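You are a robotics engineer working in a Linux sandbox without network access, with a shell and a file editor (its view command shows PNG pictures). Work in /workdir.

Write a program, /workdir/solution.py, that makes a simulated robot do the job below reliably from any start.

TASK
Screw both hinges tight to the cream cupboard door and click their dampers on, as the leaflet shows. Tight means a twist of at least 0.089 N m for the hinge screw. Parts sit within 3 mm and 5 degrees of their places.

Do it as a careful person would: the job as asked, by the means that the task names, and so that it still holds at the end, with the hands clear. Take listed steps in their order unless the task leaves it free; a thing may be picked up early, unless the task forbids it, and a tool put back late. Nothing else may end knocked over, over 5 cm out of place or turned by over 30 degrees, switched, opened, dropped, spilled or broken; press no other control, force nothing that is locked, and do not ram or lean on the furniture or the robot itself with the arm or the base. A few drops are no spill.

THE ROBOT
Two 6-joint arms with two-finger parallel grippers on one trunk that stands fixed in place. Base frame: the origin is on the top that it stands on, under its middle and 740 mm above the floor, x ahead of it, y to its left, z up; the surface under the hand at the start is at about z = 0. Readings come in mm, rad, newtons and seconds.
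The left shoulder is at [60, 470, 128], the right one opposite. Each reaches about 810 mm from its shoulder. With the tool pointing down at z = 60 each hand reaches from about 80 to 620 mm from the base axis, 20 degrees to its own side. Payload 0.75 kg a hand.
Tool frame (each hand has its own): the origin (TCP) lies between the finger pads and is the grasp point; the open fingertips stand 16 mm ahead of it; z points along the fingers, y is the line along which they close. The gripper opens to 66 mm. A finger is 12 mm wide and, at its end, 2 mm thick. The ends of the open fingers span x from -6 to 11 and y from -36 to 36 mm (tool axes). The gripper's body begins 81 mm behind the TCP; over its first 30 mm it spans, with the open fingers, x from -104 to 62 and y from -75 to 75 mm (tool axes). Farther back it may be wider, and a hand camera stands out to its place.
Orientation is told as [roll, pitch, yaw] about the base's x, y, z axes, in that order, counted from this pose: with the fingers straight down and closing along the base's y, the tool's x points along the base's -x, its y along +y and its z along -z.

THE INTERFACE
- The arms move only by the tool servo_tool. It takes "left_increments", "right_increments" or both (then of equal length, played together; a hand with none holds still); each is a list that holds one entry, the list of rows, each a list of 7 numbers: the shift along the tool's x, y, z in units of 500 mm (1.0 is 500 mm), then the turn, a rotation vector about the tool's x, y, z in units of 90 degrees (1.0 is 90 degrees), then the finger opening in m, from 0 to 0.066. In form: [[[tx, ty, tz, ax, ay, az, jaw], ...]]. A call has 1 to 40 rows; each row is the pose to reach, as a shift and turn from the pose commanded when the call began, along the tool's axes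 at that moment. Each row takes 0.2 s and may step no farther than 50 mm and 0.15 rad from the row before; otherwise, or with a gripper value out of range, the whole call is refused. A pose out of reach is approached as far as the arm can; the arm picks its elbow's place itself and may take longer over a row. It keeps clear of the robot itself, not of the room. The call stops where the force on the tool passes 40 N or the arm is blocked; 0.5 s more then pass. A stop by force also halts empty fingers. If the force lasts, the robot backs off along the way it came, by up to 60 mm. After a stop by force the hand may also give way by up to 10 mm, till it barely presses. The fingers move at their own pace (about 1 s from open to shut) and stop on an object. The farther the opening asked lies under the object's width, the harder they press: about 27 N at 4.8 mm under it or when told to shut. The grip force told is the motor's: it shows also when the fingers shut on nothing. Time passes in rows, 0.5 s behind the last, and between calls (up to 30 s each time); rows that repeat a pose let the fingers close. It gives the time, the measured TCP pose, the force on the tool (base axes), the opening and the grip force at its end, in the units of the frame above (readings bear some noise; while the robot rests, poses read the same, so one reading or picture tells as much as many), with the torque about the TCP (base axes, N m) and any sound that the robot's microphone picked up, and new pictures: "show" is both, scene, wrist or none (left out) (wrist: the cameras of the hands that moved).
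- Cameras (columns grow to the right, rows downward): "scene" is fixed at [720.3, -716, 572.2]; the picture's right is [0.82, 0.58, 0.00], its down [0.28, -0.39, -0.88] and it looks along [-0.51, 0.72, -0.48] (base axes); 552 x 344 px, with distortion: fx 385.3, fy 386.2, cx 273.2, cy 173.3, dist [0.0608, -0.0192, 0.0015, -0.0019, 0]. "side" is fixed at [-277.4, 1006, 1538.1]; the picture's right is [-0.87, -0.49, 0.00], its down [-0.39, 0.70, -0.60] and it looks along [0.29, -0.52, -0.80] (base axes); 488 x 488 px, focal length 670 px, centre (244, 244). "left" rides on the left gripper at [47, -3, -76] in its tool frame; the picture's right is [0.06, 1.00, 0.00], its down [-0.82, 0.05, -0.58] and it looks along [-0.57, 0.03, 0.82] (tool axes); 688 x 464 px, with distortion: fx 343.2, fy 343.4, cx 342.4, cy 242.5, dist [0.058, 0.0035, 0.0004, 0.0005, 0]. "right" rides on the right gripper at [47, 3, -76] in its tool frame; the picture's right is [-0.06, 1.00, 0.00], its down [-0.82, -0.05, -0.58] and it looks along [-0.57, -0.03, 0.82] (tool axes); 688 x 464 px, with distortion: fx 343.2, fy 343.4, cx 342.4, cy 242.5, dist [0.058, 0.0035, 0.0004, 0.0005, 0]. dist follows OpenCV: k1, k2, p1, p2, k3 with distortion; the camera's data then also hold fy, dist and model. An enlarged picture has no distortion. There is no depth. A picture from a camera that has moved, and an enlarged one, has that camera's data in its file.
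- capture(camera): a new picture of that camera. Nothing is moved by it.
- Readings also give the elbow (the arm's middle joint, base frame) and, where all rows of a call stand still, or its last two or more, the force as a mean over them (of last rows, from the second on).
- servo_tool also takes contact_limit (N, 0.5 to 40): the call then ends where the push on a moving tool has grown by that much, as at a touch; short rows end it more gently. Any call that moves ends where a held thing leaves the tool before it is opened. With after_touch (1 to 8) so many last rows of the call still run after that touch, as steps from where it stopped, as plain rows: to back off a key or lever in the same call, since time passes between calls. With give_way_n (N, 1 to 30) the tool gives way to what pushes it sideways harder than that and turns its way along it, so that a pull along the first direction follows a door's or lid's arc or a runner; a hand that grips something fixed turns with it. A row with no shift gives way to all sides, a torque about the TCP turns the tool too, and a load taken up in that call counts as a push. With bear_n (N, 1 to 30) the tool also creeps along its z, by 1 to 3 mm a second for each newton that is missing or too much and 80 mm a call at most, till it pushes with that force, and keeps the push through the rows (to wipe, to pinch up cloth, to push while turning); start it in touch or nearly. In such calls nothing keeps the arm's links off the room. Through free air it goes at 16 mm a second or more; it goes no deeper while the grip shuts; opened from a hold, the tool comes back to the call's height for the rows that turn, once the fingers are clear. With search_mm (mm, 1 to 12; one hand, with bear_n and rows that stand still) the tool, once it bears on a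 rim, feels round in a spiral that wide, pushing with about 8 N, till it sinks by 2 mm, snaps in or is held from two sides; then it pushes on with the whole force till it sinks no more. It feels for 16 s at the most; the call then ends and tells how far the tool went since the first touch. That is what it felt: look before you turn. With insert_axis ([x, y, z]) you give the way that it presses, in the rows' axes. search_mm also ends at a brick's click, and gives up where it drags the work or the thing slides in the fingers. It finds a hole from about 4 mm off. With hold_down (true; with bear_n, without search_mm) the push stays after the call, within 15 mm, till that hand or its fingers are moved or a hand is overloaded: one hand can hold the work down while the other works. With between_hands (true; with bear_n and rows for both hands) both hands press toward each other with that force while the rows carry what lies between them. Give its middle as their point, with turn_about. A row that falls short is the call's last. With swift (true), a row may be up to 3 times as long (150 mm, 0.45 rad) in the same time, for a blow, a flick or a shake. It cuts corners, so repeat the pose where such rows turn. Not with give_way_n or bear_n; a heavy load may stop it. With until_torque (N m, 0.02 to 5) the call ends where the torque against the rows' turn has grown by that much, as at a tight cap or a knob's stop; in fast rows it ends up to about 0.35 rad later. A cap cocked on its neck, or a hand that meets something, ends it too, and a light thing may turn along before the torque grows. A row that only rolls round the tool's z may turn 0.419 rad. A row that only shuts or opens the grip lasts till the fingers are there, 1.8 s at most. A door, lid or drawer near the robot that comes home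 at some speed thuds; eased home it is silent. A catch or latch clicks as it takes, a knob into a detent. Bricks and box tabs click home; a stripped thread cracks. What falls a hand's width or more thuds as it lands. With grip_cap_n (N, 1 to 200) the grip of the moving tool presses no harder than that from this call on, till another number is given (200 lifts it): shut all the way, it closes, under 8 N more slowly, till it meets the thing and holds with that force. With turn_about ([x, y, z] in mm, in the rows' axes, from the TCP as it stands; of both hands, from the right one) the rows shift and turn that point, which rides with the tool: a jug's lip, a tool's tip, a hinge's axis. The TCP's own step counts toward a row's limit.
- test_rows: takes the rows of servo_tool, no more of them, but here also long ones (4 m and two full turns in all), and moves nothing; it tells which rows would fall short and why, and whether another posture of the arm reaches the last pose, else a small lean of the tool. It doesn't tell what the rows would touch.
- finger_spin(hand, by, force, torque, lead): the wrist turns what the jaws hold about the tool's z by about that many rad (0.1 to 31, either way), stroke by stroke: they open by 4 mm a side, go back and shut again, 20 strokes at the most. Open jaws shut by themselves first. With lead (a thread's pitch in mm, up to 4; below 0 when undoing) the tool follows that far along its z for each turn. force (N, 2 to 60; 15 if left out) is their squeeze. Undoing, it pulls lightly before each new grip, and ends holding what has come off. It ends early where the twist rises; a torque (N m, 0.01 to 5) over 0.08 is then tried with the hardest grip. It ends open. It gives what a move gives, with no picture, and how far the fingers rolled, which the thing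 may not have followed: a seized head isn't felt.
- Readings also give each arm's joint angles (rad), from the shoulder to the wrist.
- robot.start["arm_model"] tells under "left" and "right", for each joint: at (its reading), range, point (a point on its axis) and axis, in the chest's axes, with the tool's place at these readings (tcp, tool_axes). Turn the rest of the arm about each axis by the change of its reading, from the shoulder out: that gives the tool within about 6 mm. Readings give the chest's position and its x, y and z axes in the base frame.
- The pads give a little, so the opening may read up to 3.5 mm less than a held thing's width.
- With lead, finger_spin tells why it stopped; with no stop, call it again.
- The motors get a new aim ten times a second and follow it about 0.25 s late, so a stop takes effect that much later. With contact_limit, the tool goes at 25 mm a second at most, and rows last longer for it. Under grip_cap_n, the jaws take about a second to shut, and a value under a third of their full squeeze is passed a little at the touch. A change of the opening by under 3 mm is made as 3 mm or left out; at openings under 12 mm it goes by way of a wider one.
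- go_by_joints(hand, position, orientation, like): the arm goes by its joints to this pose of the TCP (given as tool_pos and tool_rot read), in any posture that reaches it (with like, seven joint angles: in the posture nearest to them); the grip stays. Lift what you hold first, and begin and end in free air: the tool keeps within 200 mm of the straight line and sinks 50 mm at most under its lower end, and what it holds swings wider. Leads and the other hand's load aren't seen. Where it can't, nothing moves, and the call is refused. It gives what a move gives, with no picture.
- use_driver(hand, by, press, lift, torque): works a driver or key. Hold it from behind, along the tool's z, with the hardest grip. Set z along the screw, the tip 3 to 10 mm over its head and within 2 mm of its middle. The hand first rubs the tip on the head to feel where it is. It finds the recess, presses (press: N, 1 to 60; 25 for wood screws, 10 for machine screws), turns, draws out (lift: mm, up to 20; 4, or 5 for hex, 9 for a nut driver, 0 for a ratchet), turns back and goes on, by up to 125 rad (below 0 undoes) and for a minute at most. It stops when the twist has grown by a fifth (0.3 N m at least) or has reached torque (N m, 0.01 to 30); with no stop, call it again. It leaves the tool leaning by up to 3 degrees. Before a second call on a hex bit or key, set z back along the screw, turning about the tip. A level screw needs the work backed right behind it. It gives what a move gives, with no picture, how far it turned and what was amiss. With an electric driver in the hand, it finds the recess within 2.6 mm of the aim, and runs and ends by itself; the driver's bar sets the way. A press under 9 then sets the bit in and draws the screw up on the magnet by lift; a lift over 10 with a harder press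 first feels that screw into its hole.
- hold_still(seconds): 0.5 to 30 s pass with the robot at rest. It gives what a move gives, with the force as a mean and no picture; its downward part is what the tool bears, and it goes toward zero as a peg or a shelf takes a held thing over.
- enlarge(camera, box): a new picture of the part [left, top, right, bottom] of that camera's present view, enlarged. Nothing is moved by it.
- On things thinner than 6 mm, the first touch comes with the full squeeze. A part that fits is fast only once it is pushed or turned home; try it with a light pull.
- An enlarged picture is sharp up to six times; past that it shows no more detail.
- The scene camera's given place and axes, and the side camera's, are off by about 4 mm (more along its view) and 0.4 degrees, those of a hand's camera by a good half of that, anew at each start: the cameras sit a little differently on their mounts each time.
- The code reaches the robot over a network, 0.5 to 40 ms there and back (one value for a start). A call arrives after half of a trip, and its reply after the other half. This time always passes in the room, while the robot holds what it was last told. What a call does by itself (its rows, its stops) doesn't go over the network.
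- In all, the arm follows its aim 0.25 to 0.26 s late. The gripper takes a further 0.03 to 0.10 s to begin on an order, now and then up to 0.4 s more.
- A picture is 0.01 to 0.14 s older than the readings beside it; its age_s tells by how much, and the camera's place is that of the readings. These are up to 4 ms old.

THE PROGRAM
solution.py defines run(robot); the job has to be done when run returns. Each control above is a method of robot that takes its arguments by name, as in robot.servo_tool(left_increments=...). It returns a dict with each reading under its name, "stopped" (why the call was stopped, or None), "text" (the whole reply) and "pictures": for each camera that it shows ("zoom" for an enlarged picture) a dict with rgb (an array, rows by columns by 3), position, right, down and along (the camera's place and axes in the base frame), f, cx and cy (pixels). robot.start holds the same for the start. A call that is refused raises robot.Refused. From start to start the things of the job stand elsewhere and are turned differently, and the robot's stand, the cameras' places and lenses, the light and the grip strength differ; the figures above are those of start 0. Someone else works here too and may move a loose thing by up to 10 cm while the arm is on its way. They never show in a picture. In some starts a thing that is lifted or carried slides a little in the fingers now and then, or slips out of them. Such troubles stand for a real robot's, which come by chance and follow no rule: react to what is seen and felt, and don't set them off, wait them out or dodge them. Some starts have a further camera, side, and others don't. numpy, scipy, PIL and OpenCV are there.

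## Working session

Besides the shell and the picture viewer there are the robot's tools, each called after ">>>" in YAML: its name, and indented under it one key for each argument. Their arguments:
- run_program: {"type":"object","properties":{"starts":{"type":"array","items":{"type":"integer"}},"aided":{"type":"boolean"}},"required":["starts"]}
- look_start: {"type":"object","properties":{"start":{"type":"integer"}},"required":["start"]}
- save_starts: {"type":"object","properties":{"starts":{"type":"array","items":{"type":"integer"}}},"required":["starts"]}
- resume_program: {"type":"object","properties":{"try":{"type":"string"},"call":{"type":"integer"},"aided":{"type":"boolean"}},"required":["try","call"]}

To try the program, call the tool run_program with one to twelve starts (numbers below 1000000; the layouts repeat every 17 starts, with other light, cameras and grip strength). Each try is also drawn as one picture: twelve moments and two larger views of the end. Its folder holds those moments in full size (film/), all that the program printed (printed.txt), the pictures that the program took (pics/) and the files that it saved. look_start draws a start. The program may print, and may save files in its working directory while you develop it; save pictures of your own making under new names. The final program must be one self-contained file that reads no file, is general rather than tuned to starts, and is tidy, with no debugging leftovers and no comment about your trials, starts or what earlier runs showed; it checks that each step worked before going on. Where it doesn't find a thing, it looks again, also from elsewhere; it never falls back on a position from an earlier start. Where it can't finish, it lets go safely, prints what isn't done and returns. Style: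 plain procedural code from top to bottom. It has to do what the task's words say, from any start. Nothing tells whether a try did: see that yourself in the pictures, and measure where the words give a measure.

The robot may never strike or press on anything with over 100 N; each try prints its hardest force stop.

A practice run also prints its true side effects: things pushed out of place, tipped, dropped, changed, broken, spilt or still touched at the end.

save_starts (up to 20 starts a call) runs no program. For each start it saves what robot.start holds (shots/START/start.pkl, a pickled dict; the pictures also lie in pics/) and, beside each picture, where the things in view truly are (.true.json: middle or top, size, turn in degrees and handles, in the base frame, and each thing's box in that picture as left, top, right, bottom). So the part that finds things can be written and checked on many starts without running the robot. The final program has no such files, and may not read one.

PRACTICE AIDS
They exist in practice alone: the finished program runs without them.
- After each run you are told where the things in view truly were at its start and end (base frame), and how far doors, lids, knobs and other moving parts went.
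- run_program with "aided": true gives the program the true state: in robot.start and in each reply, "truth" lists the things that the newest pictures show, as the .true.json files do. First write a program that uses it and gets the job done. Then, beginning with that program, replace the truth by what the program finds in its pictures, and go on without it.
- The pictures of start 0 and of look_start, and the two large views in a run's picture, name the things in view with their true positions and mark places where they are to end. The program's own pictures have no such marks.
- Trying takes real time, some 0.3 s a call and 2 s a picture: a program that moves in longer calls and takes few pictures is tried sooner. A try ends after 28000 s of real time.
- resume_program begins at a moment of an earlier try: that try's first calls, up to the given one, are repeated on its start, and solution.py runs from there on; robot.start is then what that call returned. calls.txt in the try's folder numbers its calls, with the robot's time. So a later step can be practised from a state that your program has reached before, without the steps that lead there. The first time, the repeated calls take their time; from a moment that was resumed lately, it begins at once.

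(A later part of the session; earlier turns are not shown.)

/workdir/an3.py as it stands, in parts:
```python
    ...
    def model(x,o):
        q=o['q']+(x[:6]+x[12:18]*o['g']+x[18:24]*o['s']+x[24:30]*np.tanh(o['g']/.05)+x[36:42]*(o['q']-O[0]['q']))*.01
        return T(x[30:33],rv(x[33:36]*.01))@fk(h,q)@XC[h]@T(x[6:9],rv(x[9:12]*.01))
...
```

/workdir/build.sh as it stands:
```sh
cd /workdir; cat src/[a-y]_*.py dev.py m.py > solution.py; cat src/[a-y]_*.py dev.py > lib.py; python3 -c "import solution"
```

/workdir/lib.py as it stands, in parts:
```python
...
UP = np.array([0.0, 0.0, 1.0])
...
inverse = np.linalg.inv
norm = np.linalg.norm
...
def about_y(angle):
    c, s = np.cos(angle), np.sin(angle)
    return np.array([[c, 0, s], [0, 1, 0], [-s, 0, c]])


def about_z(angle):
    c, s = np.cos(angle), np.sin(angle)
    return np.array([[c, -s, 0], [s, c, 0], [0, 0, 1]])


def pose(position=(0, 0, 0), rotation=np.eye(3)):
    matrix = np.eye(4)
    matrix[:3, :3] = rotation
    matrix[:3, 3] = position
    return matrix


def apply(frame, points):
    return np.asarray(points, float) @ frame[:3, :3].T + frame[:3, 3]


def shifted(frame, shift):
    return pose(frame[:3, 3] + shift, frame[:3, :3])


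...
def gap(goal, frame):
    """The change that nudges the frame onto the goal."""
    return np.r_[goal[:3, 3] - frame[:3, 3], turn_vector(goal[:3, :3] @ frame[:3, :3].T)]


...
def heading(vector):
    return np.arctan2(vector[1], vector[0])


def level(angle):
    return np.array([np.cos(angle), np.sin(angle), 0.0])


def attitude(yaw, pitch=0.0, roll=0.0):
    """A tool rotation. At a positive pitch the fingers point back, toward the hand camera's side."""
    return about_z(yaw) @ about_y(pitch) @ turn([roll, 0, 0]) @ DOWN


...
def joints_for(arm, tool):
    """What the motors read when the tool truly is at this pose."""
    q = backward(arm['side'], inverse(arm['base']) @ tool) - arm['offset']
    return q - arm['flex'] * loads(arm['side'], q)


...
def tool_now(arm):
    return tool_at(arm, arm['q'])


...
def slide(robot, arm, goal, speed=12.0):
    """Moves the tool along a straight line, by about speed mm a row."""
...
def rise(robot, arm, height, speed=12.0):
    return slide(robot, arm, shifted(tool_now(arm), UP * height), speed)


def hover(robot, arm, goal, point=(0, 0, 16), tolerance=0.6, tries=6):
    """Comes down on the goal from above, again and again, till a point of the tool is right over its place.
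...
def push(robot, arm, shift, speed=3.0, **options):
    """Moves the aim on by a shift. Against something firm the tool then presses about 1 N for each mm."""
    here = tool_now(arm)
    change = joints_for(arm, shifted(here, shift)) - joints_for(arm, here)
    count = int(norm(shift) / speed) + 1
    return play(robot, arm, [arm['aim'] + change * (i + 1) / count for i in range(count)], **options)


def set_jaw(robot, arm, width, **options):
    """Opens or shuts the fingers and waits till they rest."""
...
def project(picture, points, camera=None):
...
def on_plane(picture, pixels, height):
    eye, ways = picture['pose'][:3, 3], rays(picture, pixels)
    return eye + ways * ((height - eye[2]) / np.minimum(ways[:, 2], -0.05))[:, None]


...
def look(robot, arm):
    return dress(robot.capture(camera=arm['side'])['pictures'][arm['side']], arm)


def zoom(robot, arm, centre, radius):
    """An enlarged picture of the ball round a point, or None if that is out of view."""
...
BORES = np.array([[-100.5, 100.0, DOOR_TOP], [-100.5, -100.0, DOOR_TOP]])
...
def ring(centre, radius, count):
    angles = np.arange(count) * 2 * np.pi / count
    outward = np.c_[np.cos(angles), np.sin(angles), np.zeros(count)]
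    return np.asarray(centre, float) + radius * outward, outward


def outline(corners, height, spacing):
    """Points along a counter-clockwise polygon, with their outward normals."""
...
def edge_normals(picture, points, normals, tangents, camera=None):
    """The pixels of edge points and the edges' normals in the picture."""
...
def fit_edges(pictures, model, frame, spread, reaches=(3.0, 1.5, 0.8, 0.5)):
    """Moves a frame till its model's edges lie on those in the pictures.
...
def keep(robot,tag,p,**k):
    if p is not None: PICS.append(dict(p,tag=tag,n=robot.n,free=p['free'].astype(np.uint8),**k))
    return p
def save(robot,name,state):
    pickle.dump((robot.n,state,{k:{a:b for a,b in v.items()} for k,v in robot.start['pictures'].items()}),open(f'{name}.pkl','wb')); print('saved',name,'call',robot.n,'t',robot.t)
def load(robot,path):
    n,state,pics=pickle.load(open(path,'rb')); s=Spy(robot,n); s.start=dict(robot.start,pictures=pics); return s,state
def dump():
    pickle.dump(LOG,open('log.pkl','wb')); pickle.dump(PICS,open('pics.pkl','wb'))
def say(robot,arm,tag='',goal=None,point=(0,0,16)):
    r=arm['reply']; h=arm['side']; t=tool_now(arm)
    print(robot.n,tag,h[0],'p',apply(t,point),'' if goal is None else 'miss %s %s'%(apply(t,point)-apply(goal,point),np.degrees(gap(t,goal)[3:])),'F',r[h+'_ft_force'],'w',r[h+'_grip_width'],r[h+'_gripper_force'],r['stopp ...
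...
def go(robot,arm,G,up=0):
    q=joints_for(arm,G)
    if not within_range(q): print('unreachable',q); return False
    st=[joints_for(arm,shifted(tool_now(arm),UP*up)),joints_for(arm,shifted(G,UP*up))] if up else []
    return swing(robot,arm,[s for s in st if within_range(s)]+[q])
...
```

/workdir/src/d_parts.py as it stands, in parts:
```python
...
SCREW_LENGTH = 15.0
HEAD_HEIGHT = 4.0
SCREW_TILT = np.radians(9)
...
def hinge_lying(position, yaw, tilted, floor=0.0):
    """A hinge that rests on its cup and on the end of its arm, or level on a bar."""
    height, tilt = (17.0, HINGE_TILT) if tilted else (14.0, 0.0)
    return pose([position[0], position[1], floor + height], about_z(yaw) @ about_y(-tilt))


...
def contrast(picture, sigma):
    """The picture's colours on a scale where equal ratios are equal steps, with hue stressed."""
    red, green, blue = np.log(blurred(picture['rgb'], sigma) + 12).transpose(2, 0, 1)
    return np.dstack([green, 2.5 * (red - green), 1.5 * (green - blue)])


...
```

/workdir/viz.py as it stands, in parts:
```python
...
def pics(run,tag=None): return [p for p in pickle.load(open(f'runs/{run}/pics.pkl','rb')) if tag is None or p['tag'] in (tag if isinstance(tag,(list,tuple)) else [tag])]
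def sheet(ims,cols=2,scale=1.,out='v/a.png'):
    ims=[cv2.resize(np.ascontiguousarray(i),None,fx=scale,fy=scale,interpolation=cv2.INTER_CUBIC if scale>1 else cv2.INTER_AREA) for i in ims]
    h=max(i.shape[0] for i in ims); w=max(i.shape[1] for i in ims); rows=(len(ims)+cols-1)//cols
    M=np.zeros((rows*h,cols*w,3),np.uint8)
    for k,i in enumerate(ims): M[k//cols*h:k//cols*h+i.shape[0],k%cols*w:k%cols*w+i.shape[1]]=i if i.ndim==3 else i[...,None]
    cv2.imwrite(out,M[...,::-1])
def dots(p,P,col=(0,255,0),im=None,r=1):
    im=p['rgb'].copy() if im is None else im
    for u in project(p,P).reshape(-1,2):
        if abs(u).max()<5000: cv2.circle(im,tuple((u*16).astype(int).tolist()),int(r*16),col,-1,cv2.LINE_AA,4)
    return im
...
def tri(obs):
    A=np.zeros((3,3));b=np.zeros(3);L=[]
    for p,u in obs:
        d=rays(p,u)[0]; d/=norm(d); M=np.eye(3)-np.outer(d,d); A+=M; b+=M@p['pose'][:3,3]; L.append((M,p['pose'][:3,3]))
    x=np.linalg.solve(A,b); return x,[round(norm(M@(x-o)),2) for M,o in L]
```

```bash
cd /workdir; cat lst.py; python3 lst.py 6 2>/dev/null | head -60; ls runs; ls runs/011_start6; python3 -c "
import pickle,numpy as np
np.set_printoptions(precision=2,suppress=True)
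print(pickle.load(open('H2.pkl','rb')))"
```

```text
import json,glob,sys,pickle
for s in sorted(int(p.split('/')[1]) for p in glob.glob('shots/*')):
    th={}
    for f in glob.glob(f'shots/{s}/pics/*.true.json'):
        for t in json.load(open(f))['things']:
            th[(t['name'],tuple(t['centre']))]=t
    st=pickle.load(open(f'shots/{s}/start.pkl','rb'))
    print('==',s,{c:list(p['position']) for c,p in st['pictures'].items() if c in('scene','side')},st['left_tool_pos'],st['right_tool_pos'])
    for k in sorted(th):
        t=th[k]; print('  ',t['name'][:34],t['centre'],t.get('size'),t.get('yaw'),t.get('tilt'),t.get('now',''))
== 0 {'scene': [np.float64(720.3), np.float64(-716.0), np.float64(572.2)], 'side': [np.float64(-277.4), np.float64(1006.0), np.float64(1538.1)]} [279.7, 217.0, 296.1] [286.3, -17.5, 209.3]
   cross screwdriver [437.0, -299.0, 101.0] [32.0, 28.0, 190.0] -58.0 1 
   cup hinge [133.0, 316.0, 11.0] [64.0, 108.0, 30.0] -147.0 12 
   cup hinge [365.0, 456.0, 11.0] [64.0, 108.0, 30.0] 85.0 12 
   cupboard door [430.0, 80.0, 9.0] [346.0, 246.0, 18.0] -90.0 0 
   electric cross screwdriver [390.0, -229.0, 159.0] [42.0, 42.0, 134.0] -57.0 0 
   hinge damper [415.0, 317.0, 9.0] [23.0, 55.0, 17.0] 52.0 0 
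   hinge damper [604.0, 325.0, 9.0] [23.0, 55.0, 17.0] 45.0 0 
   hinge screw [131.0, -233.0, 4.0] [9.0, 9.0, 19.0] 65.0 80 
   hinge screw [177.0, -354.0, 3.0] [9.0, 9.0, 19.0] -100.0 80 
   hinge screw [259.0, 43.0, 3.0] [9.0, 9.0, 19.0] 24.0 80 
   leaflet [687.0, 9.0, 133.0] [420.0, 193.0, 265.0] -90.0 0 
   tool block [414.0, -264.0, 35.0] [190.0, 70.0, 70.0] -58.0 0 
   way bar (green end pushed in: it d [387.0, -231.0, 108.0] None None None 5.0
== 1 {'scene': [np.float64(-336.5), np.float64(-544.7), np.float64(405.5)], 'side': [np.float64(-22.9), np.float64(872.0), np.float64(1100.3)]} [322.2, 145.1, 238.1] [320.9, -144.7, 211.4]
   cross screwdriver [379.0, -416.0, 101.0] [32.0, 28.0, 190.0] -96.0 1 
   cup hinge [152.0, -45.0, 11.0] [64.0, 108.0, 30.0] -5.0 12 
   cup hinge [264.0, 358.0, 15.0] [64.0, 108.0, 30.0] -117.0 0 
   cupboard door [430.0, -20.0, 9.0] [346.0, 246.0, 18.0] -90.0 0 
   electric cross screwdriver [386.0, -332.0, 159.0] [42.0, 42.0, 134.0] -96.0 0 
   electric cross screwdriver shaft [387.0, -333.0, 55.0] None None None 0.0
   hinge damper [388.0, 436.0, 9.0] [23.0, 55.0, 17.0] -35.0 0 
   hinge damper [560.0, 271.0, 9.0] [23.0, 55.0, 17.0] 54.0 0 
   hinge screw [137.0, -145.0, 3.0] [9.0, 9.0, 19.0] -65.0 80 
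   hinge screw [192.0, -305.0, 3.0] [9.0, 9.0, 19.0] -22.0 80 
   hinge screw [207.0, -244.0, 3.0] [9.0, 9.0, 19.0] -126.0 80 
   hinge screw [318.0, -244.0, 3.0] [9.0, 9.0, 19.0] 6.0 80 
   leaflet [701.0, -7.0, 133.0] [420.0, 193.0, 265.0] -90.0 0 
   tool block [383.0, -375.0, 35.0] [190.0, 70.0, 70.0] -96.0 0 
   way bar (green end pushed in: it d [382.0, -332.0, 108.0] None None None 5.0
== 2 {'scene': [np.float64(-35.8), np.float64(-666.1), np.float64(901.6)], 'side': [np.float64(1202.1), np.float64(-93.9), np.float64(1153.6)]} [350.0, 41.1, 209.8] [352.1, -224.2, 211.7]
   cross screwdriver [407.0, -369.0, 101.0] [32.0, 28.0, 190.0] -101.0 1 
   cup hinge [214.0, 290.0, 15.0] [64.0, 108.0, 30.0] 109.0 0 
   cup hinge [443.0, 388.0, 11.0] [64.0, 108.0, 30.0] 108.0 12 
   cupboard door [430.0, -20.0, 9.0] [346.0, 246.0, 18.0] -90.0 0 
   electric cross screwdriver [421.0, -286.0, 159.0] [42.0, 42.0, 134.0] -101.0 0 
   electric cross screwdriver shaft [422.0, -286.0, 55.0] None None None 0.0
   hinge damper [186.0, 37.0, 9.0] [23.0, 55.0, 17.0] -37.0 0 
   hinge damper [408.0, 202.0, 9.0] [23.0, 55.0, 17.0] -174.0 0 
   hinge screw [188.0, -405.0, 3.0] [9.0, 9.0, 19.0] -177.0 80 
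   hinge screw [412.0, -506.0, 3.0] [9.0, 9.0, 19.0] 8.0 80 
   leaflet [689.0, 12.0, 133.0] [420.0, 193.0, 265.0] -89.0 0 
   tool block [415.0, -328.0, 35.0] [190.0, 70.0, 70.0] -101.0 0 
   way bar (green end pushed in: it d [417.0, -285.0, 108.0] None None None 5.0
== 4 {'scene': [np.float64(104.1), np.float64(906.0), np.float64(380.6)], 'side': [np.float64(-407.6), np.float64(-654.6), np.float64(1112.9)]} [366.4, 201.5, 211.7] [339.5, -93.0, 210.3]
   cross screwdriver [440.0, -392.0, 101.0] [32.0, 28.0, 190.0] -54.0 1 
   cup hinge [261.0, 223.0, 15.0] [64.0, 108.0, 30.0] 72.0 0 
   cup hinge [333.0, 342.0, 11.0] [64.0, 108.0, 30.0] 69.0 12 
   cupboard door [430.0, -20.0, 9.0] [346.0, 246.0, 18.0] -90.0 0 
   electric cross screwdriver [390.0, -324.0, 159.0] [42.0, 42.0, 134.0] -54.0 0 
   electric cross screwdriver shaft [390.0, -324.0, 55.0] None None None 0.0
   hinge damper [393.0, 233.0, 9.0] [23.0, 55.0, 17.0] -41.0 0 
   hinge damper [503.0, 262.0, 9.0] [23.0, 55.0, 17.0] -50.0 0 
   hinge screw [156.0, -214.0, 3.0] [9.0, 9.0, 19.0] -104.0 80 
   leaflet [692.0, -52.0, 133.0] [420.0, 193.0, 265.0] -90.0 0 
   tool block [416.0, -359.0, 35.0] [190.0, 70.0, 70.0] -54.0 0 
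   way bar (green end pushed in: it d [386.0, -327.0, 108.0] None None None 5.0
== 5 {'scene': [np.float64(904.3), np.float64(-381.3), np.float64(685.3)], 'side': [np.float64(184.0), np.float64(-917.3), np.float64(384.3)]} [377.0, 178.6, 210.6] [331.2, -120.1, 249.8]
   cross screwdriver [409.0, -402.0, 101.0] [32.0, 28.0, 190.0] -82.0 1 
   cup hinge [134.0, 137.0, 11.0] [64.0, 108.0, 30.0] 73.0 12 
002_start1
003_start1
004_start1
005_start1
005_start2
005_start6
006_start0
006_start11
006_start6
007_start6
007_start7
008_start6
009_start6
010_start6
011_start1
011_start6
012_start6
013_start6
014_start6
015_start6
cal.pkl
calls.txt
film
film.png
log.pkl
pics
pics.pkl
printed.txt
solution.py
[[  0.97  -0.16  -0.19 127.56]
 [  0.15   0.99  -0.03 321.02]
 [  0.19   0.     0.98  16.52]
 [  0.     0.     0.     1.  ]]
```

>>> look_start:
  start: 6

```text
time: 0.0
left_tool_pos: [333.5, 307.8, 290.7]
left_tool_rot: [0.01, 0.016, -0.003]
left_ft_force: [-0.5, 0.0, -0.2]
left_moment: [0.03, 0.0, -0.02]
left_grip_width: 65.9
left_gripper_force: 0.0
left_joint angles: [0.536, -0.106, 0.0, 1.484, 0.0, 1.784, 0.531]
left_elbow: [82.9, 456.1, 433.1]
right_tool_pos: [347.6, -49.1, 209.3]
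right_tool_rot: [-0.019, 0.014, 0.01]
right_ft_force: [-0.1, -0.3, 1.2]
right_moment: [-0.02, 0.04, 0.02]
right_grip_width: 65.9
right_gripper_force: 0.1
right_joint angles: [0.972, 0.623, 0.0, 0.705, 0.002, 1.838, 0.96]
right_elbow: [186.0, -286.0, 337.1]
chest position: [0.0, 0.0, 127.9]
chest axes: [[1.0, -0.0004, 0.0], [0.0004, 1.0, 0.0], [0.0, 0.0, 1.0]]
pictures: runs/016_start6/pics/000_scene.png, runs/016_start6/pics/000_right.png, runs/016_start6/pics/000_left.png, runs/016_start6/pics/000_side.png
```

View /workdir/runs/016_start6/pics/000_scene.png

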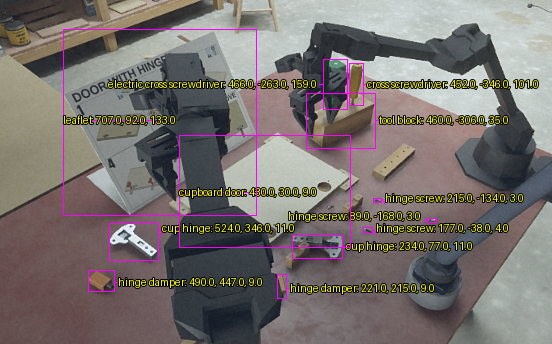

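View /workdir/runs/016_start6/pics/000_side.png

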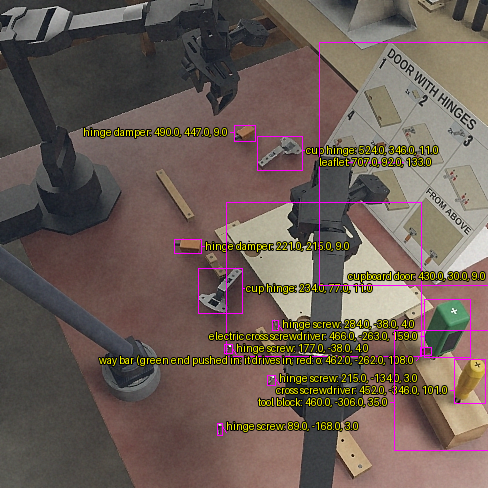

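```bash
cd /workdir; python3 lst.py | awk '/^== 6/,/^== 7/'; ls v; grep -h "hinge screw\|cup hinge\|damper" -r runs/015_start6/printed.txt | head
```

```text
== 6 {'scene': [np.float64(-137.4), np.float64(619.4), np.float64(809.0)], 'side': [np.float64(-93.2), np.float64(-571.4), np.float64(1123.6)]} [333.5, 307.8, 290.7] [347.6, -49.1, 209.3]
   cross screwdriver [452.0, -346.0, 101.0] [32.0, 28.0, 190.0] -100.0 1 
   cup hinge [234.0, 77.0, 11.0] [64.0, 108.0, 30.0] 119.0 12 
   cup hinge [524.0, 346.0, 11.0] [64.0, 108.0, 30.0] -81.0 12 
   cupboard door [430.0, 30.0, 9.0] [346.0, 246.0, 18.0] -90.0 0 
   electric cross screwdriver [466.0, -263.0, 159.0] [42.0, 42.0, 134.0] -100.0 0 
   hinge damper [221.0, 215.0, 9.0] [23.0, 55.0, 17.0] 54.0 0 
   hinge damper [490.0, 447.0, 9.0] [23.0, 55.0, 17.0] 102.0 0 
   hinge screw [89.0, -168.0, 3.0] [9.0, 9.0, 19.0] 180.0 80 
   hinge screw [177.0, -38.0, 4.0] [9.0, 9.0, 19.0] -159.0 80 
   hinge screw [215.0, -134.0, 3.0] [9.0, 9.0, 19.0] -92.0 80 
   hinge screw [284.0, -38.0, 4.0] [9.0, 9.0, 19.0] -102.0 80 
   leaflet [707.0, 92.0, 133.0] [420.0, 193.0, 265.0] -90.0 0 
   tool block [460.0, -306.0, 35.0] [190.0, 70.0, 70.0] -100.0 0 
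   way bar (green end pushed in: it d [462.0, -262.0, 108.0] None None None 5.0
== 7 {'scene': [np.float64(673.5), np.float64(-772.5), np.float64(512.7)], 'side': [np.float64(-288.0), np.float64(1343.5), np.float64(1163.5)]} [363.9, 203.8, 211.3] [270.2, -98.9, 264.9]
a.png
b.png
damper 238 [ 64.49 416.76  97.9 ]
damper 240 [ 57.27 365.89  81.82]
damper 243 [ 62.73 468.11  81.82]
damper2 245 [-206.6   181.19   97.9 ]
```

```bash
cd /workdir; cat > m.py <<'EOF'
def run(robot):
    robot,arms=load(robot,'/workdir/runs/011_start6/cal.pkl')
    try: main(robot,arms)
    finally: dump()
def main(robot,arms):
    for a in arms.values(): a['drag']*=0
    L,R=arms['left'],arms['right']
    H=pickle.load(open('/workdir/H2.pkl','rb'))
    grip=pose([-35,0,17],attitude(np.pi))
    G=H@grip
    print('q',joints_for(L,G))
    L['jaw']=40
    go(robot,L,shifted(G,UP*70),30); say(robot,L,'above')
    p=keep(robot,'pre',zoom(robot,L,apply(H,[-30,0,5]),65))
    H,share=fit_edges([p],hinge_model,H,np.array([2,2,1,.02,.02,.05])); print(H,share)
    G=H@grip
    slide(robot,L,G,8); say(robot,L,'down',G)
    keep(robot,'at',look(robot,L))
    set_jaw(robot,L,0); say(robot,L,'shut',G)
    keep(robot,'shut',look(robot,L))
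    rise(robot,L,60); say(robot,L,'up')
    p=keep(robot,'held',look(robot,L))
    Hh,share=fit_edges([p],hinge_model,tool_now(L)@inverse(grip),np.array([3,1,3,.02,.05,.03])); g=inverse(Hh)@tool_now(L); print('held',gap(g,grip),share)
    S=pose(BORES[0]+[0,0,2])
    go(robot,L,shifted(S@g,UP*45),20); say(robot,L,'over')
    p=keep(robot,'held',look(robot,L))
    Hh,share=fit_edges([p],hinge_model,tool_now(L)@inverse(g),np.array([3,1,3,.02,.05,.03])); g=inverse(Hh)@tool_now(L); print('held',gap(g,grip),share)
    cup=apply(inverse(g),[0,0,-14])
    n=robot.n; ok=hover(robot,L,shifted(S@g,UP*17),cup); say(robot,L,'hover %s %d'%(ok,robot.n-n),S@g,cup)
    keep(robot,'hover',look(robot,L))
    save(robot,'hov',(arms,g))
    for k in range(6):
        push(robot,L,-UP*4); say(robot,L,'push',S@g,cup)
    keep(robot,'in',look(robot,L))
    set_jaw(robot,L,30); say(robot,L,'open',S@g,cup)
    rise(robot,L,70)
    p=keep(robot,'end',zoom(robot,L,apply(S,[-30,0,5]),65))
    Hh,share=fit_edges([p],hinge_model,S,np.array([2,2,2,.03,.03,.05])); print('seated',gap(Hh,S),share)
    save(robot,'st',arms)
EOF
sh build.sh
```

```text
(no output)
```

>>> resume_program:
  try: "011_start6"
  call: 229

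```text
start 6: the program ran to its end; ended at 312 s after 25 calls; force stops 0; side effects: none; picture: runs/017_start6/film.png
truly, at the start (base frame, mm): cup hinge middle [524.0, 346.0, 11.0], turned -81.0 degrees; cup hinge middle [234.0, 77.0, 11.0], turned 119.0 degrees; hinge damper middle [221.0, 215.0, 9.0], turned 54.0 degrees; hinge screw middle [215.0, -134.0, 3.0], turned -92.0 degrees; hinge screw middle [284.0, -38.0, 4.0], turned -102.0 degrees; hinge damper middle [490.0, 447.0, 9.0], turned 102.0 degrees; hinge screw middle [177.0, -38.0, 4.0], turned -159.0 degrees; hinge screw middle [89.0, -168.0, 3.0], turned 180.0 degrees; cupboard door middle [430.0, 30.0, 9.0], turned -90.0 degrees; electric cross screwdriver middle [466.0, -263.0, 159.0], turned -100.0 degrees; way bar (green end pushed in: it drives in; red: o middle [462.0, -262.0, 108.0], slid to 5.0 (shut -5.0, open 5.0); cross screwdriver middle [452.0, -346.0, 101.0], turned -100.0 degrees; tool block middle [460.0, -306.0, 35.0], turned -100.0 degrees; leaflet middle [707.0, 92.0, 133.0], turned -90.0 degrees
truly, at the end (base frame, mm): cup hinge middle [295.0, 129.0, 22.0], turned -90.0 degrees; cup hinge middle [234.0, 77.0, 11.0], turned 119.0 degrees; hinge damper middle [221.0, 215.0, 9.0], turned 54.0 degrees; hinge screw middle [215.0, -134.0, 3.0], turned -92.0 degrees; hinge screw middle [284.0, -38.0, 4.0], turned -102.0 degrees; hinge damper middle [490.0, 447.0, 9.0], turned 102.0 degrees; hinge screw middle [177.0, -38.0, 4.0], turned -159.0 degrees; hinge screw middle [89.0, -168.0, 3.0], turned 180.0 degrees; cupboard door middle [430.0, 30.0, 9.0], turned -90.0 degrees; electric cross screwdriver middle [466.0, -263.0, 159.0], turned -100.0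 degrees; cross screwdriver middle [452.0, -346.0, 101.0], turned -100.0 degrees; way bar (green end pushed in: it drives in; red: o middle [462.0, -262.0, 108.0], slid to 5.0 (shut -5.0, open 5.0); electric cross screwdriver shaft middle [467.0, -264.0, 55.0], turned to 0.0 degrees (shut 0.0, open 360.0); tool block middle [460.0, -306.0, 35.0], turned -100.0 degrees; leaflet middle [707.0, 92.0, 133.0], turned -90.0 degrees
truly, parts that move: way bar (green end pushed in: it drives in; red: o slides from -5 (shut) to 5 (open) mm: 5 at the start, 5 to 5 on the way, 5 at the end; electric cross screwdriver shaft turns from 0 (shut) to 360 (open) degrees: 0 at the start, 0 to 0 on the way, 0 at the end
q [-0.27  0.44  1.66  0.03  0.86  2.64]
231 above l p [ 94.05 315.65  80.94]  F [0.3, 0.0, 2.9] w 39.5 0.1 
[[  0.97  -0.16  -0.19 127.44]
 [  0.16   0.99  -0.03 320.87]
 [  0.19  -0.     0.98  16.94]
 [  0.     0.     0.     1.  ]] 0.9646464646464646
233 down l p [ 93.01 315.3   10.42] miss [-0.33 -0.11 -0.69] [ 0.14  0.25 -0.07] F [0.7, 0.5, 4.3] w 39.5 0.0 
236 shut l p [ 92.91 315.49  10.02] miss [-0.43  0.08 -1.09] [ 0.13  0.25 -0.08] F [2.1, -0.7, 4.0] w 16.2 32.8 
238 up l p [ 92.29 314.9   68.19]  F [1.0, 0.2, -5.9] w 16.2 32.9 
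held [-0.7   0.   -0.32  0.    0.   -0.  ] 0.952755905511811
240 over l p [-136.66  100.41   64.94]  F [1.8, 0.2, 3.0] w 16.2 32.7 
held [-0.46  0.3  -0.19 -0.01  0.    0.  ] 0.9457364341085271
243 hover True 2 l p [-99.93  99.92  21.61] miss [ 0.57 -0.08 15.61] [ 0.18 -0.1  -0.1 ] F [1.4, -1.1, 2.1] w 16.2 33.2 
saved hov call 244 t 303.7
245 push l p [-100.01  100.34   16.53] miss [ 0.49  0.34 10.53] [ 0.22 -0.08 -0.04] F [1.4, 0.2, 2.5] w 16.2 33.3 
246 push l p [-100.87  100.05   13.51] miss [-0.37  0.05  7.51] [ 0.14 -0.07 -0.08] F [0.5, -0.7, 2.9] w 16.2 33.1 
247 push l p [-100.69   99.73    9.69] miss [-0.19 -0.27  3.69] [ 0.07 -0.16 -0.13] F [0.8, -1.7, 2.6] w 16.2 32.8 
248 push l p [-100.88   99.78    7.12] miss [-0.38 -0.22  1.12] [ 0.18 -0.03 -0.15] F [1.1, -0.8, 4.1] w 16.2 33.2 
249 push l p [-100.67   99.35    6.57] miss [-0.17 -0.65  0.57] [-0.   -0.14 -0.16] F [-0.8, 1.1, 12.7] w 16.2 33.0 
250 push l p [-100.43   98.85    6.44] miss [ 0.07 -1.15  0.44] [-0.12 -0.26 -0.17] F [-2.8, 2.9, 19.5] w 16.2 33.4 
252 open l p [-100.48   99.03   -3.23] miss [ 0.02 -0.97 -9.23] [ 0.42  0.13 -0.18] F [0.3, 0.0, 3.7] w 30.0 0.0 
seated [ 0.5  -0.49  2.02  0.01 -0.01  0.  ] 0.9681528662420382
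saved st call 254 t 312.4
```

```bash
cd /workdir; python3 -c "
from viz import *
P=pics('017_start6'); print([(p['tag'],p['rgb'].shape) for p in P])
sheet([p['rgb'] for p in P if p['tag'] in('shut','hover','in','end')],2)"
```

```text
[('pre', (459, 688, 3)), ('at', (464, 688, 3)), ('shut', (464, 688, 3)), ('held', (464, 688, 3)), ('held', (464, 688, 3)), ('hover', (464, 688, 3)), ('in', (464, 688, 3)), ('end', (459, 688, 3))]
```

View /workdir/v/a.png

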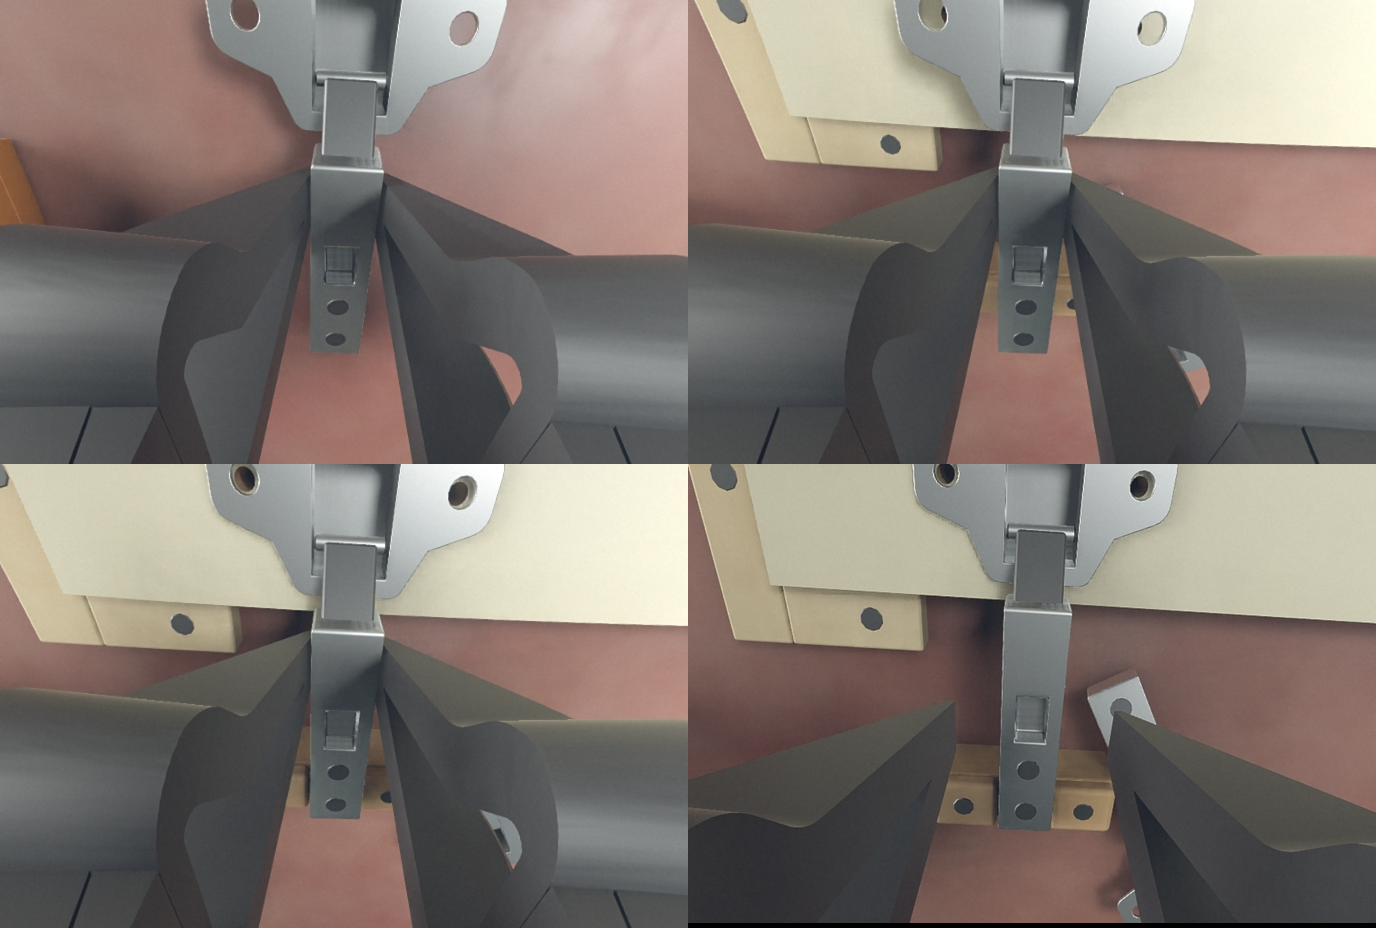

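View /workdir/runs/017_start6/film.png

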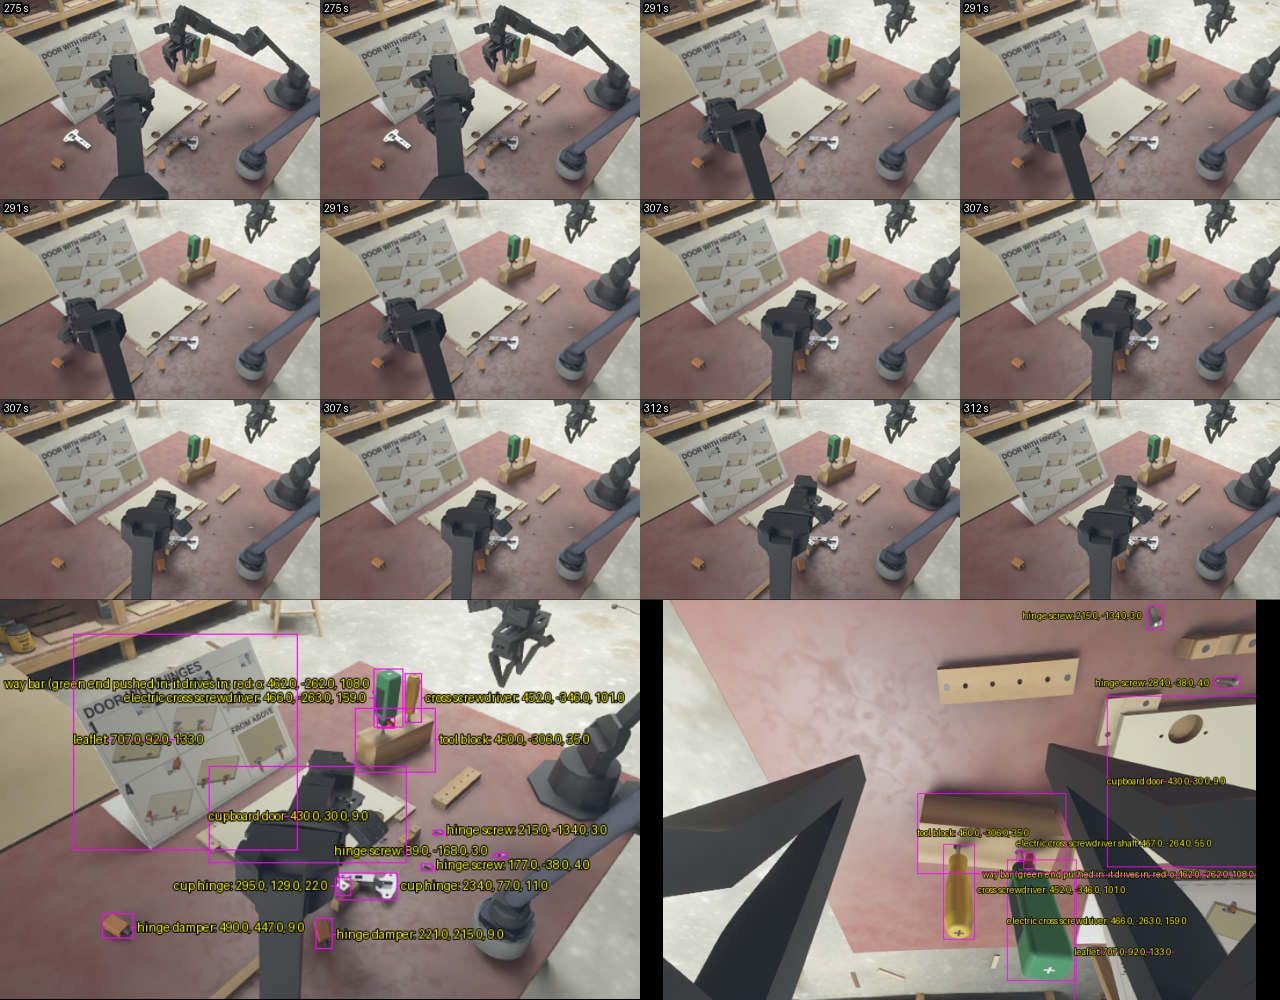

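```bash
cd /workdir; ls runs/017_start6 runs/017_start6/film; python3 - <<'EOF'
import json,glob
for f in glob.glob('shots/6/pics/*.true.json')[:1]:
    d=json.load(open(f)); print(d.keys()); 
    for t in d['things']: print(t)
EOF
```

```text
runs/017_start6:
calls.txt
film
film.png
hov.pkl
log.pkl
pics
pics.pkl
printed.txt
solution.py
st.pkl

runs/017_start6/film:
00_275s.png
01_275s.png
02_291s.png
03_291s.png
04_291s.png
05_291s.png
06_307s.png
07_307s.png
08_307s.png
09_307s.png
10_312s.png
11_312s.png
dict_keys(['time_s', 'things'])
{'name': 'cup hinge', 'centre': [524.0, 346.0, 11.0], 'size': [64.0, 108.0, 30.0], 'yaw': -81.0, 'tilt': 12, 'foot_top_z': [-15.0, 37.0], 'box': [257, 136, 302, 170]}
{'name': 'cup hinge', 'centre': [234.0, 77.0, 11.0], 'size': [64.0, 108.0, 30.0], 'yaw': 119.0, 'tilt': 12, 'foot_top_z': [-15.0, 37.0], 'box': [198, 268, 242, 313]}
{'name': 'hinge damper', 'centre': [221.0, 215.0, 9.0], 'size': [23.0, 55.0, 17.0], 'yaw': 54.0, 'tilt': 0, 'foot_top_z': [0.0, 17.0], 'box': [174, 239, 201, 253]}
{'name': 'hinge screw', 'centre': [215.0, -134.0, 3.0], 'size': [9.0, 9.0, 19.0], 'yaw': -92.0, 'tilt': 80, 'foot_top_z': [-4.0, 11.0], 'box': [267, 375, 275, 385]}
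{'name': 'hinge screw', 'centre': [284.0, -38.0, 4.0], 'size': [9.0, 9.0, 19.0], 'yaw': -102.0, 'tilt': 80, 'foot_top_z': [-3.0, 10.0], 'box': [272, 320, 278, 330]}
{'name': 'hinge damper', 'centre': [490.0, 447.0, 9.0], 'size': [23.0, 55.0, 17.0], 'yaw': 102.0, 'tilt': 0, 'foot_top_z': [0.0, 17.0], 'box': [234, 125, 255, 141]}
{'name': 'hinge screw', 'centre': [177.0, -38.0, 4.0], 'size': [9.0, 9.0, 19.0], 'yaw': -159.0, 'tilt': 80, 'foot_top_z': [-3.0, 10.0], 'box': [224, 344, 232, 353]}
{'name': 'hinge screw', 'centre': [89.0, -168.0, 3.0], 'size': [9.0, 9.0, 19.0], 'yaw': 180.0, 'tilt': 80, 'foot_top_z': [-4.0, 11.0], 'box': [217, 423, 222, 435]}
{'name': 'cupboard door', 'centre': [430.0, 30.0, 9.0], 'size': [346.0, 246.0, 18.0], 'yaw': -90.0, 'tilt': 0, 'foot_top_z': [0.0, 18.0], 'box': [226, 202, 421, 356]}
{'name': 'electric cross screwdriver', 'centre': [466.0, -263.0, 159.0], 'size': [42.0, 42.0, 134.0], 'yaw': -100.0, 'tilt': 0, 'foot_top_z': [92.0, 226.0], 'box': [424, 299, 470, 357]}
{'name': 'way bar (green end pushed in: it drives in; red: o', 'centre': [462.0, -262.0, 108.0], 'moves': 'slides', 'axis': [-0.98, 0.18, -0.01], 'now': 5.0, 'shut_open': [-5.0, 5.0], 'box': [420, 347, 431, 355]}
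{'name': 'cross screwdriver', 'centre': [452.0, -346.0, 101.0], 'size': [32.0, 28.0, 190.0], 'yaw': -100.0, 'tilt': 1, 'foot_top_z': [6.0, 196.0], 'box': [454, 359, 485, 403]}
{'name': 'tool block', 'centre': [460.0, -306.0, 35.0], 'size': [190.0, 70.0, 70.0], 'yaw': -100.0, 'tilt': 0, 'foot_top_z': [0.0, 70.0], 'box': [394, 330, 488, 450]}
{'name': 'leaflet', 'centre': [707.0, 92.0, 133.0], 'size': [420.0, 193.0, 265.0], 'yaw': -90.0, 'tilt': 0, 'foot_top_z': [0.0, 265.0], 'box': [319, 42, 488, 285]}
```

```bash
cd /workdir; python3 -c "
from viz import *
P=pics('015_start6','screw'); print([(p['tag'],p['rgb'].shape,p['f']) for p in P])
sheet([p['rgb'] for p in P],2)"
```

```text
[('screw', (459, 688, 3), 2045.3), ('screw', (459, 688, 3), 2062.2)]
```

View /workdir/v/a.png

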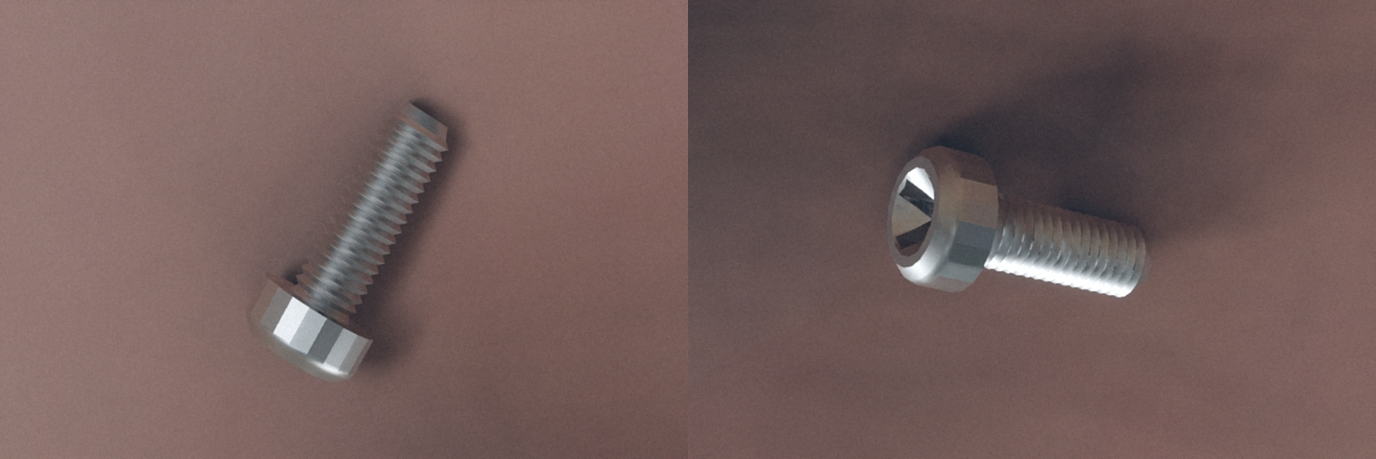

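```bash
cd /workdir; cat >> src/d_parts.py <<'EOF'
def silhouette(solids, eye, spacing):
    """The outline, as an eye sees it, of convex solids that are each given by their corner points."""
    view = (solids[0].mean(0) - eye) / norm(solids[0].mean(0) - eye)
    right = np.cross(view, np.eye(3)[abs(view).argmin()])
    axes = np.array([right, np.cross(view, right)]) / norm(right)

    def flat(points):
        return ((points - eye) @ axes.T / ((points - eye) @ view)[:, None] * 1000).astype(np.float32)

    hulls = [solid[cv2.convexHull(flat(solid), returnPoints=False).ravel()] for solid in solids]
    edges = []
    for hull in hulls:
        sides = np.roll(hull, -1, 0) - hull
        ends = np.cumsum(norm(sides, axis=1))
        marks = np.arange(spacing / 2, ends[-1], spacing)
        side = np.searchsorted(ends, marks)
        tangents = sides[side] / norm(sides[side], axis=1)[:, None]
        points = hull[side] + sides[side] - tangents * (ends[side] - marks)[:, None]
        others = [flat(other) for other in hulls if other is not hull]
        clear = [all(cv2.pointPolygonTest(other, tuple(p.tolist()), True) < -1 for other in others) for p in flat(points)]
        edges.append(np.c_[points, np.cross(tangents, view), tangents][clear])
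    return np.hsplit(np.vstack(edges), 3)


def turned_solid(profile):
    return np.vstack([ring([0, 0, z], radius, 16)[0] for z, radius in profile])


SCREW_SOLIDS = [turned_solid([(0, 4.5), (2.7, 4.5), (3.6, 4.0), (HEAD_HEIGHT, 3.2)]),
                turned_solid([(0, 2.35), (1.5 - SCREW_LENGTH, 2.35), (-SCREW_LENGTH, 1.65)])]


def screw_model(eye):
    """A screw's outline. Its origin is under its head, and its tip points along -z."""
    return silhouette(SCREW_SOLIDS, eye, 0.7)


def screw_lying(position, yaw, floor=0.0):
    """A screw that rests on the rim of its head and on its tip, which points along the yaw."""
    return pose([position[0], position[1], floor + 4.4], about_z(yaw) @ about_y(SCREW_TILT - np.pi / 2))


EOF
sh build.sh; cat > t.py <<'EOF'
from viz import *
P=pics('015_start6','screw')
hd,_=tri([(P[0],[320,310]),(P[1],[955-688,220])]); tp,_=tri([(P[0],[428,113]),(P[1],[1135-688,262])]); print(hd,tp,np.degrees(heading(tp-hd)))
S=screw_lying(hd,heading(tp-hd))
for ps in ([P[0]],[P[1]],P):
    F,sh=fit_edges(ps,screw_model,S,np.array([2,2,2,.1,.1,.001]),(1.5,.8,.5,.3)); print(F[:3,3],F[:3,2],sh)
sheet([dots(p,apply(F,screw_model(apply(inverse(F),p['pose'][:3,3]))[0])) for p in P])
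EOF
python3 t.py
```

```text
[-210.74 -160.08    4.1 ] [-223.74 -167.85    1.69] -149.14514222955955
[-210.6  -159.59    1.34] [0.84 0.46 0.28] 0.8241758241758241
[-208.58 -162.      6.73] [0.86 0.47 0.18] 0.8850574712643678
[-210.74 -160.51    4.6 ] [0.86 0.47 0.18] 0.75
```

View /workdir/v/a.png

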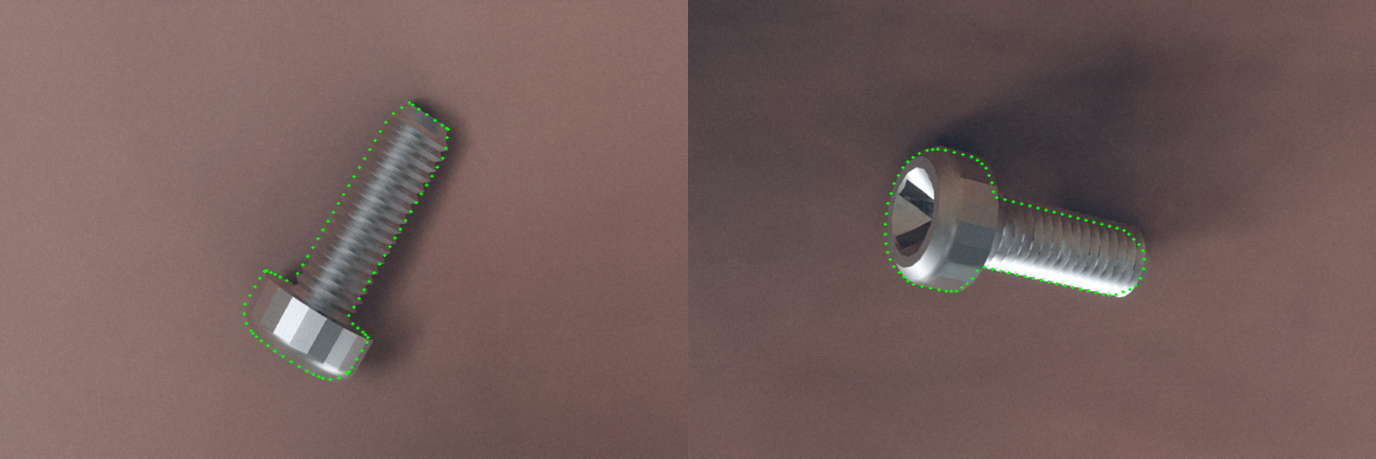

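```bash
cd /workdir; cat >> src/d_parts.py <<'EOF'
def edge_maps(picture, shrink):
    """How clear an edge the shrunk picture has at each pixel, for eight directions of its normal."""
    image = cv2.resize(contrast(picture, max(0.6, 0.6 * shrink)), None, fx=1 / shrink, fy=1 / shrink, interpolation=cv2.INTER_AREA)
    free = cv2.resize(picture['free'].astype(np.float32), image.shape[1::-1], interpolation=cv2.INTER_AREA)
    dx, dy = (cv2.Sobel(image, cv2.CV_32F, *order, scale=0.125) for order in ((1, 0), (0, 1)))
    slopes = np.array([norm(dx * np.cos(a) + dy * np.sin(a), axis=-1) for a in np.arange(8) * np.pi / 8])
    clear = np.maximum(slopes - 1.5 * np.roll(slopes, 4, 0), 0)
    return clear / (clear + 0.03) * free


def search(picture, model, frames, radius, step):
    """Slides each frame's model about the picture by up to radius mm. Gives (score, frame) pairs, the best first."""
    eye = picture['pose'][:3, 3]
    scale = picture['f'] / ((frames[0][:3, 3] - eye) @ picture['pose'][:3, 2])
    shrink = max(1.0, step * scale)
    half = int(radius * scale / shrink) + 1
    maps = np.pad(edge_maps(picture, shrink), ((0, 0), (half, half), (half, half)))
    size, results = 2 * half + 1, []
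    for frame in frames:
        local, normals, tangents = model(apply(inverse(frame), eye))
        pixels, across = edge_normals(picture, apply(frame, local), normals @ frame[:3, :3].T, tangents @ frame[:3, :3].T)
        ways = np.round(np.arctan2(across[:, 1], across[:, 0]) * 8 / np.pi).astype(int) % 8
        total = np.zeros((size, size), np.float32)
        for (x, y), way in zip(np.round((pixels + 0.5) / shrink - 0.5).astype(int), ways):
            if 0 <= y <= maps.shape[1] - size and 0 <= x <= maps.shape[2] - size:
                total += maps[way, y:y + size, x:x + size]
        offset = (np.array(np.unravel_index(total.argmax(), total.shape))[::-1] - half) * shrink
        place = on_plane(picture, project(picture, frame[:3, 3]) + offset, frame[2, 3])[0]
        results.append((total.max() / len(local), pose(place, frame[:3, :3])))
    return sorted(results, key=lambda result: -result[0])


EOF
sh build.sh; cat > t.py <<'EOF'
from viz import *
for p in pics('015_start6','screw'):
    t0=time.time()
    r=search(p,screw_model,[screw_lying([-213,-162],y) for y in np.arange(48)*np.pi/24],12,.35)
    print(time.time()-t0,[(round(s,2),F[:2,3].round(1),np.degrees(heading(-F[:3,2])).round()) for s,F in r[:5]])
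for p in pics('015_start6','hinge'):
    t0=time.time()
    r=search(p,hinge_model,[hinge_lying(np.array([94,316,0])+34*level(y),y,t) for y in np.arange(72)*np.pi/36 for t in(0,1)],20,1.2)
    print(time.time()-t0,[(round(s,2),F[:3,3].round(1),np.degrees(heading(F[:3,0])).round()) for s,F in r[:4]])
EOF
python3 t.py
```

```text
0.07315826416015625 [(np.float32(0.54), array([-211.2, -159.4]), np.float64(-150.0)), (np.float32(0.52), array([-212.7, -158.6]), np.float64(-142.0)), (np.float32(0.51), array([-211.2, -160.2]), np.float64(-158.0)), (np.float32(0.47), array([-212.2, -158.4]), np.float64(-135.0)), (np.float32(0.42), array([-220.3, -166.1]), np.float64(45.0))]
0.06115388870239258 [(np.float32(0.68), array([-211.1, -160.7]), np.float64(-150.0)), (np.float32(0.59), array([-210.9, -160.4]), np.float64(-158.0)), (np.float32(0.5), array([-211.3, -160.1]), np.float64(-142.0)), (np.float32(0.47), array([-211.3, -160.1]), np.float64(-165.0)), (np.float32(0.44), array([-211.2, -159.8]), np.float64(-135.0))]
0.13228750228881836 [(np.float32(0.67), array([127.5, 321.9,  17. ]), np.float64(10.0)), (np.float32(0.49), array([128.8, 321.7,  14. ]), np.float64(10.0)), (np.float32(0.48), array([127.1, 321.5,  17. ]), np.float64(5.0)), (np.float32(0.43), array([129.6, 321.1,  14. ]), np.float64(5.0))]
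0.13531041145324707 [(np.float32(0.68), array([127.5, 321.9,  17. ]), np.float64(10.0)), (np.float32(0.58), array([127.9, 319. ,  17. ]), np.float64(5.0)), (np.float32(0.45), array([118. , 322.8,  14. ]), np.float64(25.0)), (np.float32(0.44), array([126. , 321.2,  14. ]), np.float64(20.0))]
0.13411259651184082 [(np.float32(0.68), array([127.5, 321.9,  17. ]), np.float64(10.0)), (np.float32(0.48), array([125.7, 325. ,  17. ]), np.float64(15.0)), (np.float32(0.47), array([127.9, 319. ,  17. ]), np.float64(5.0)), (np.float32(0.39), array([128. , 312.2,  17. ]), np.float64(0.0))]
```

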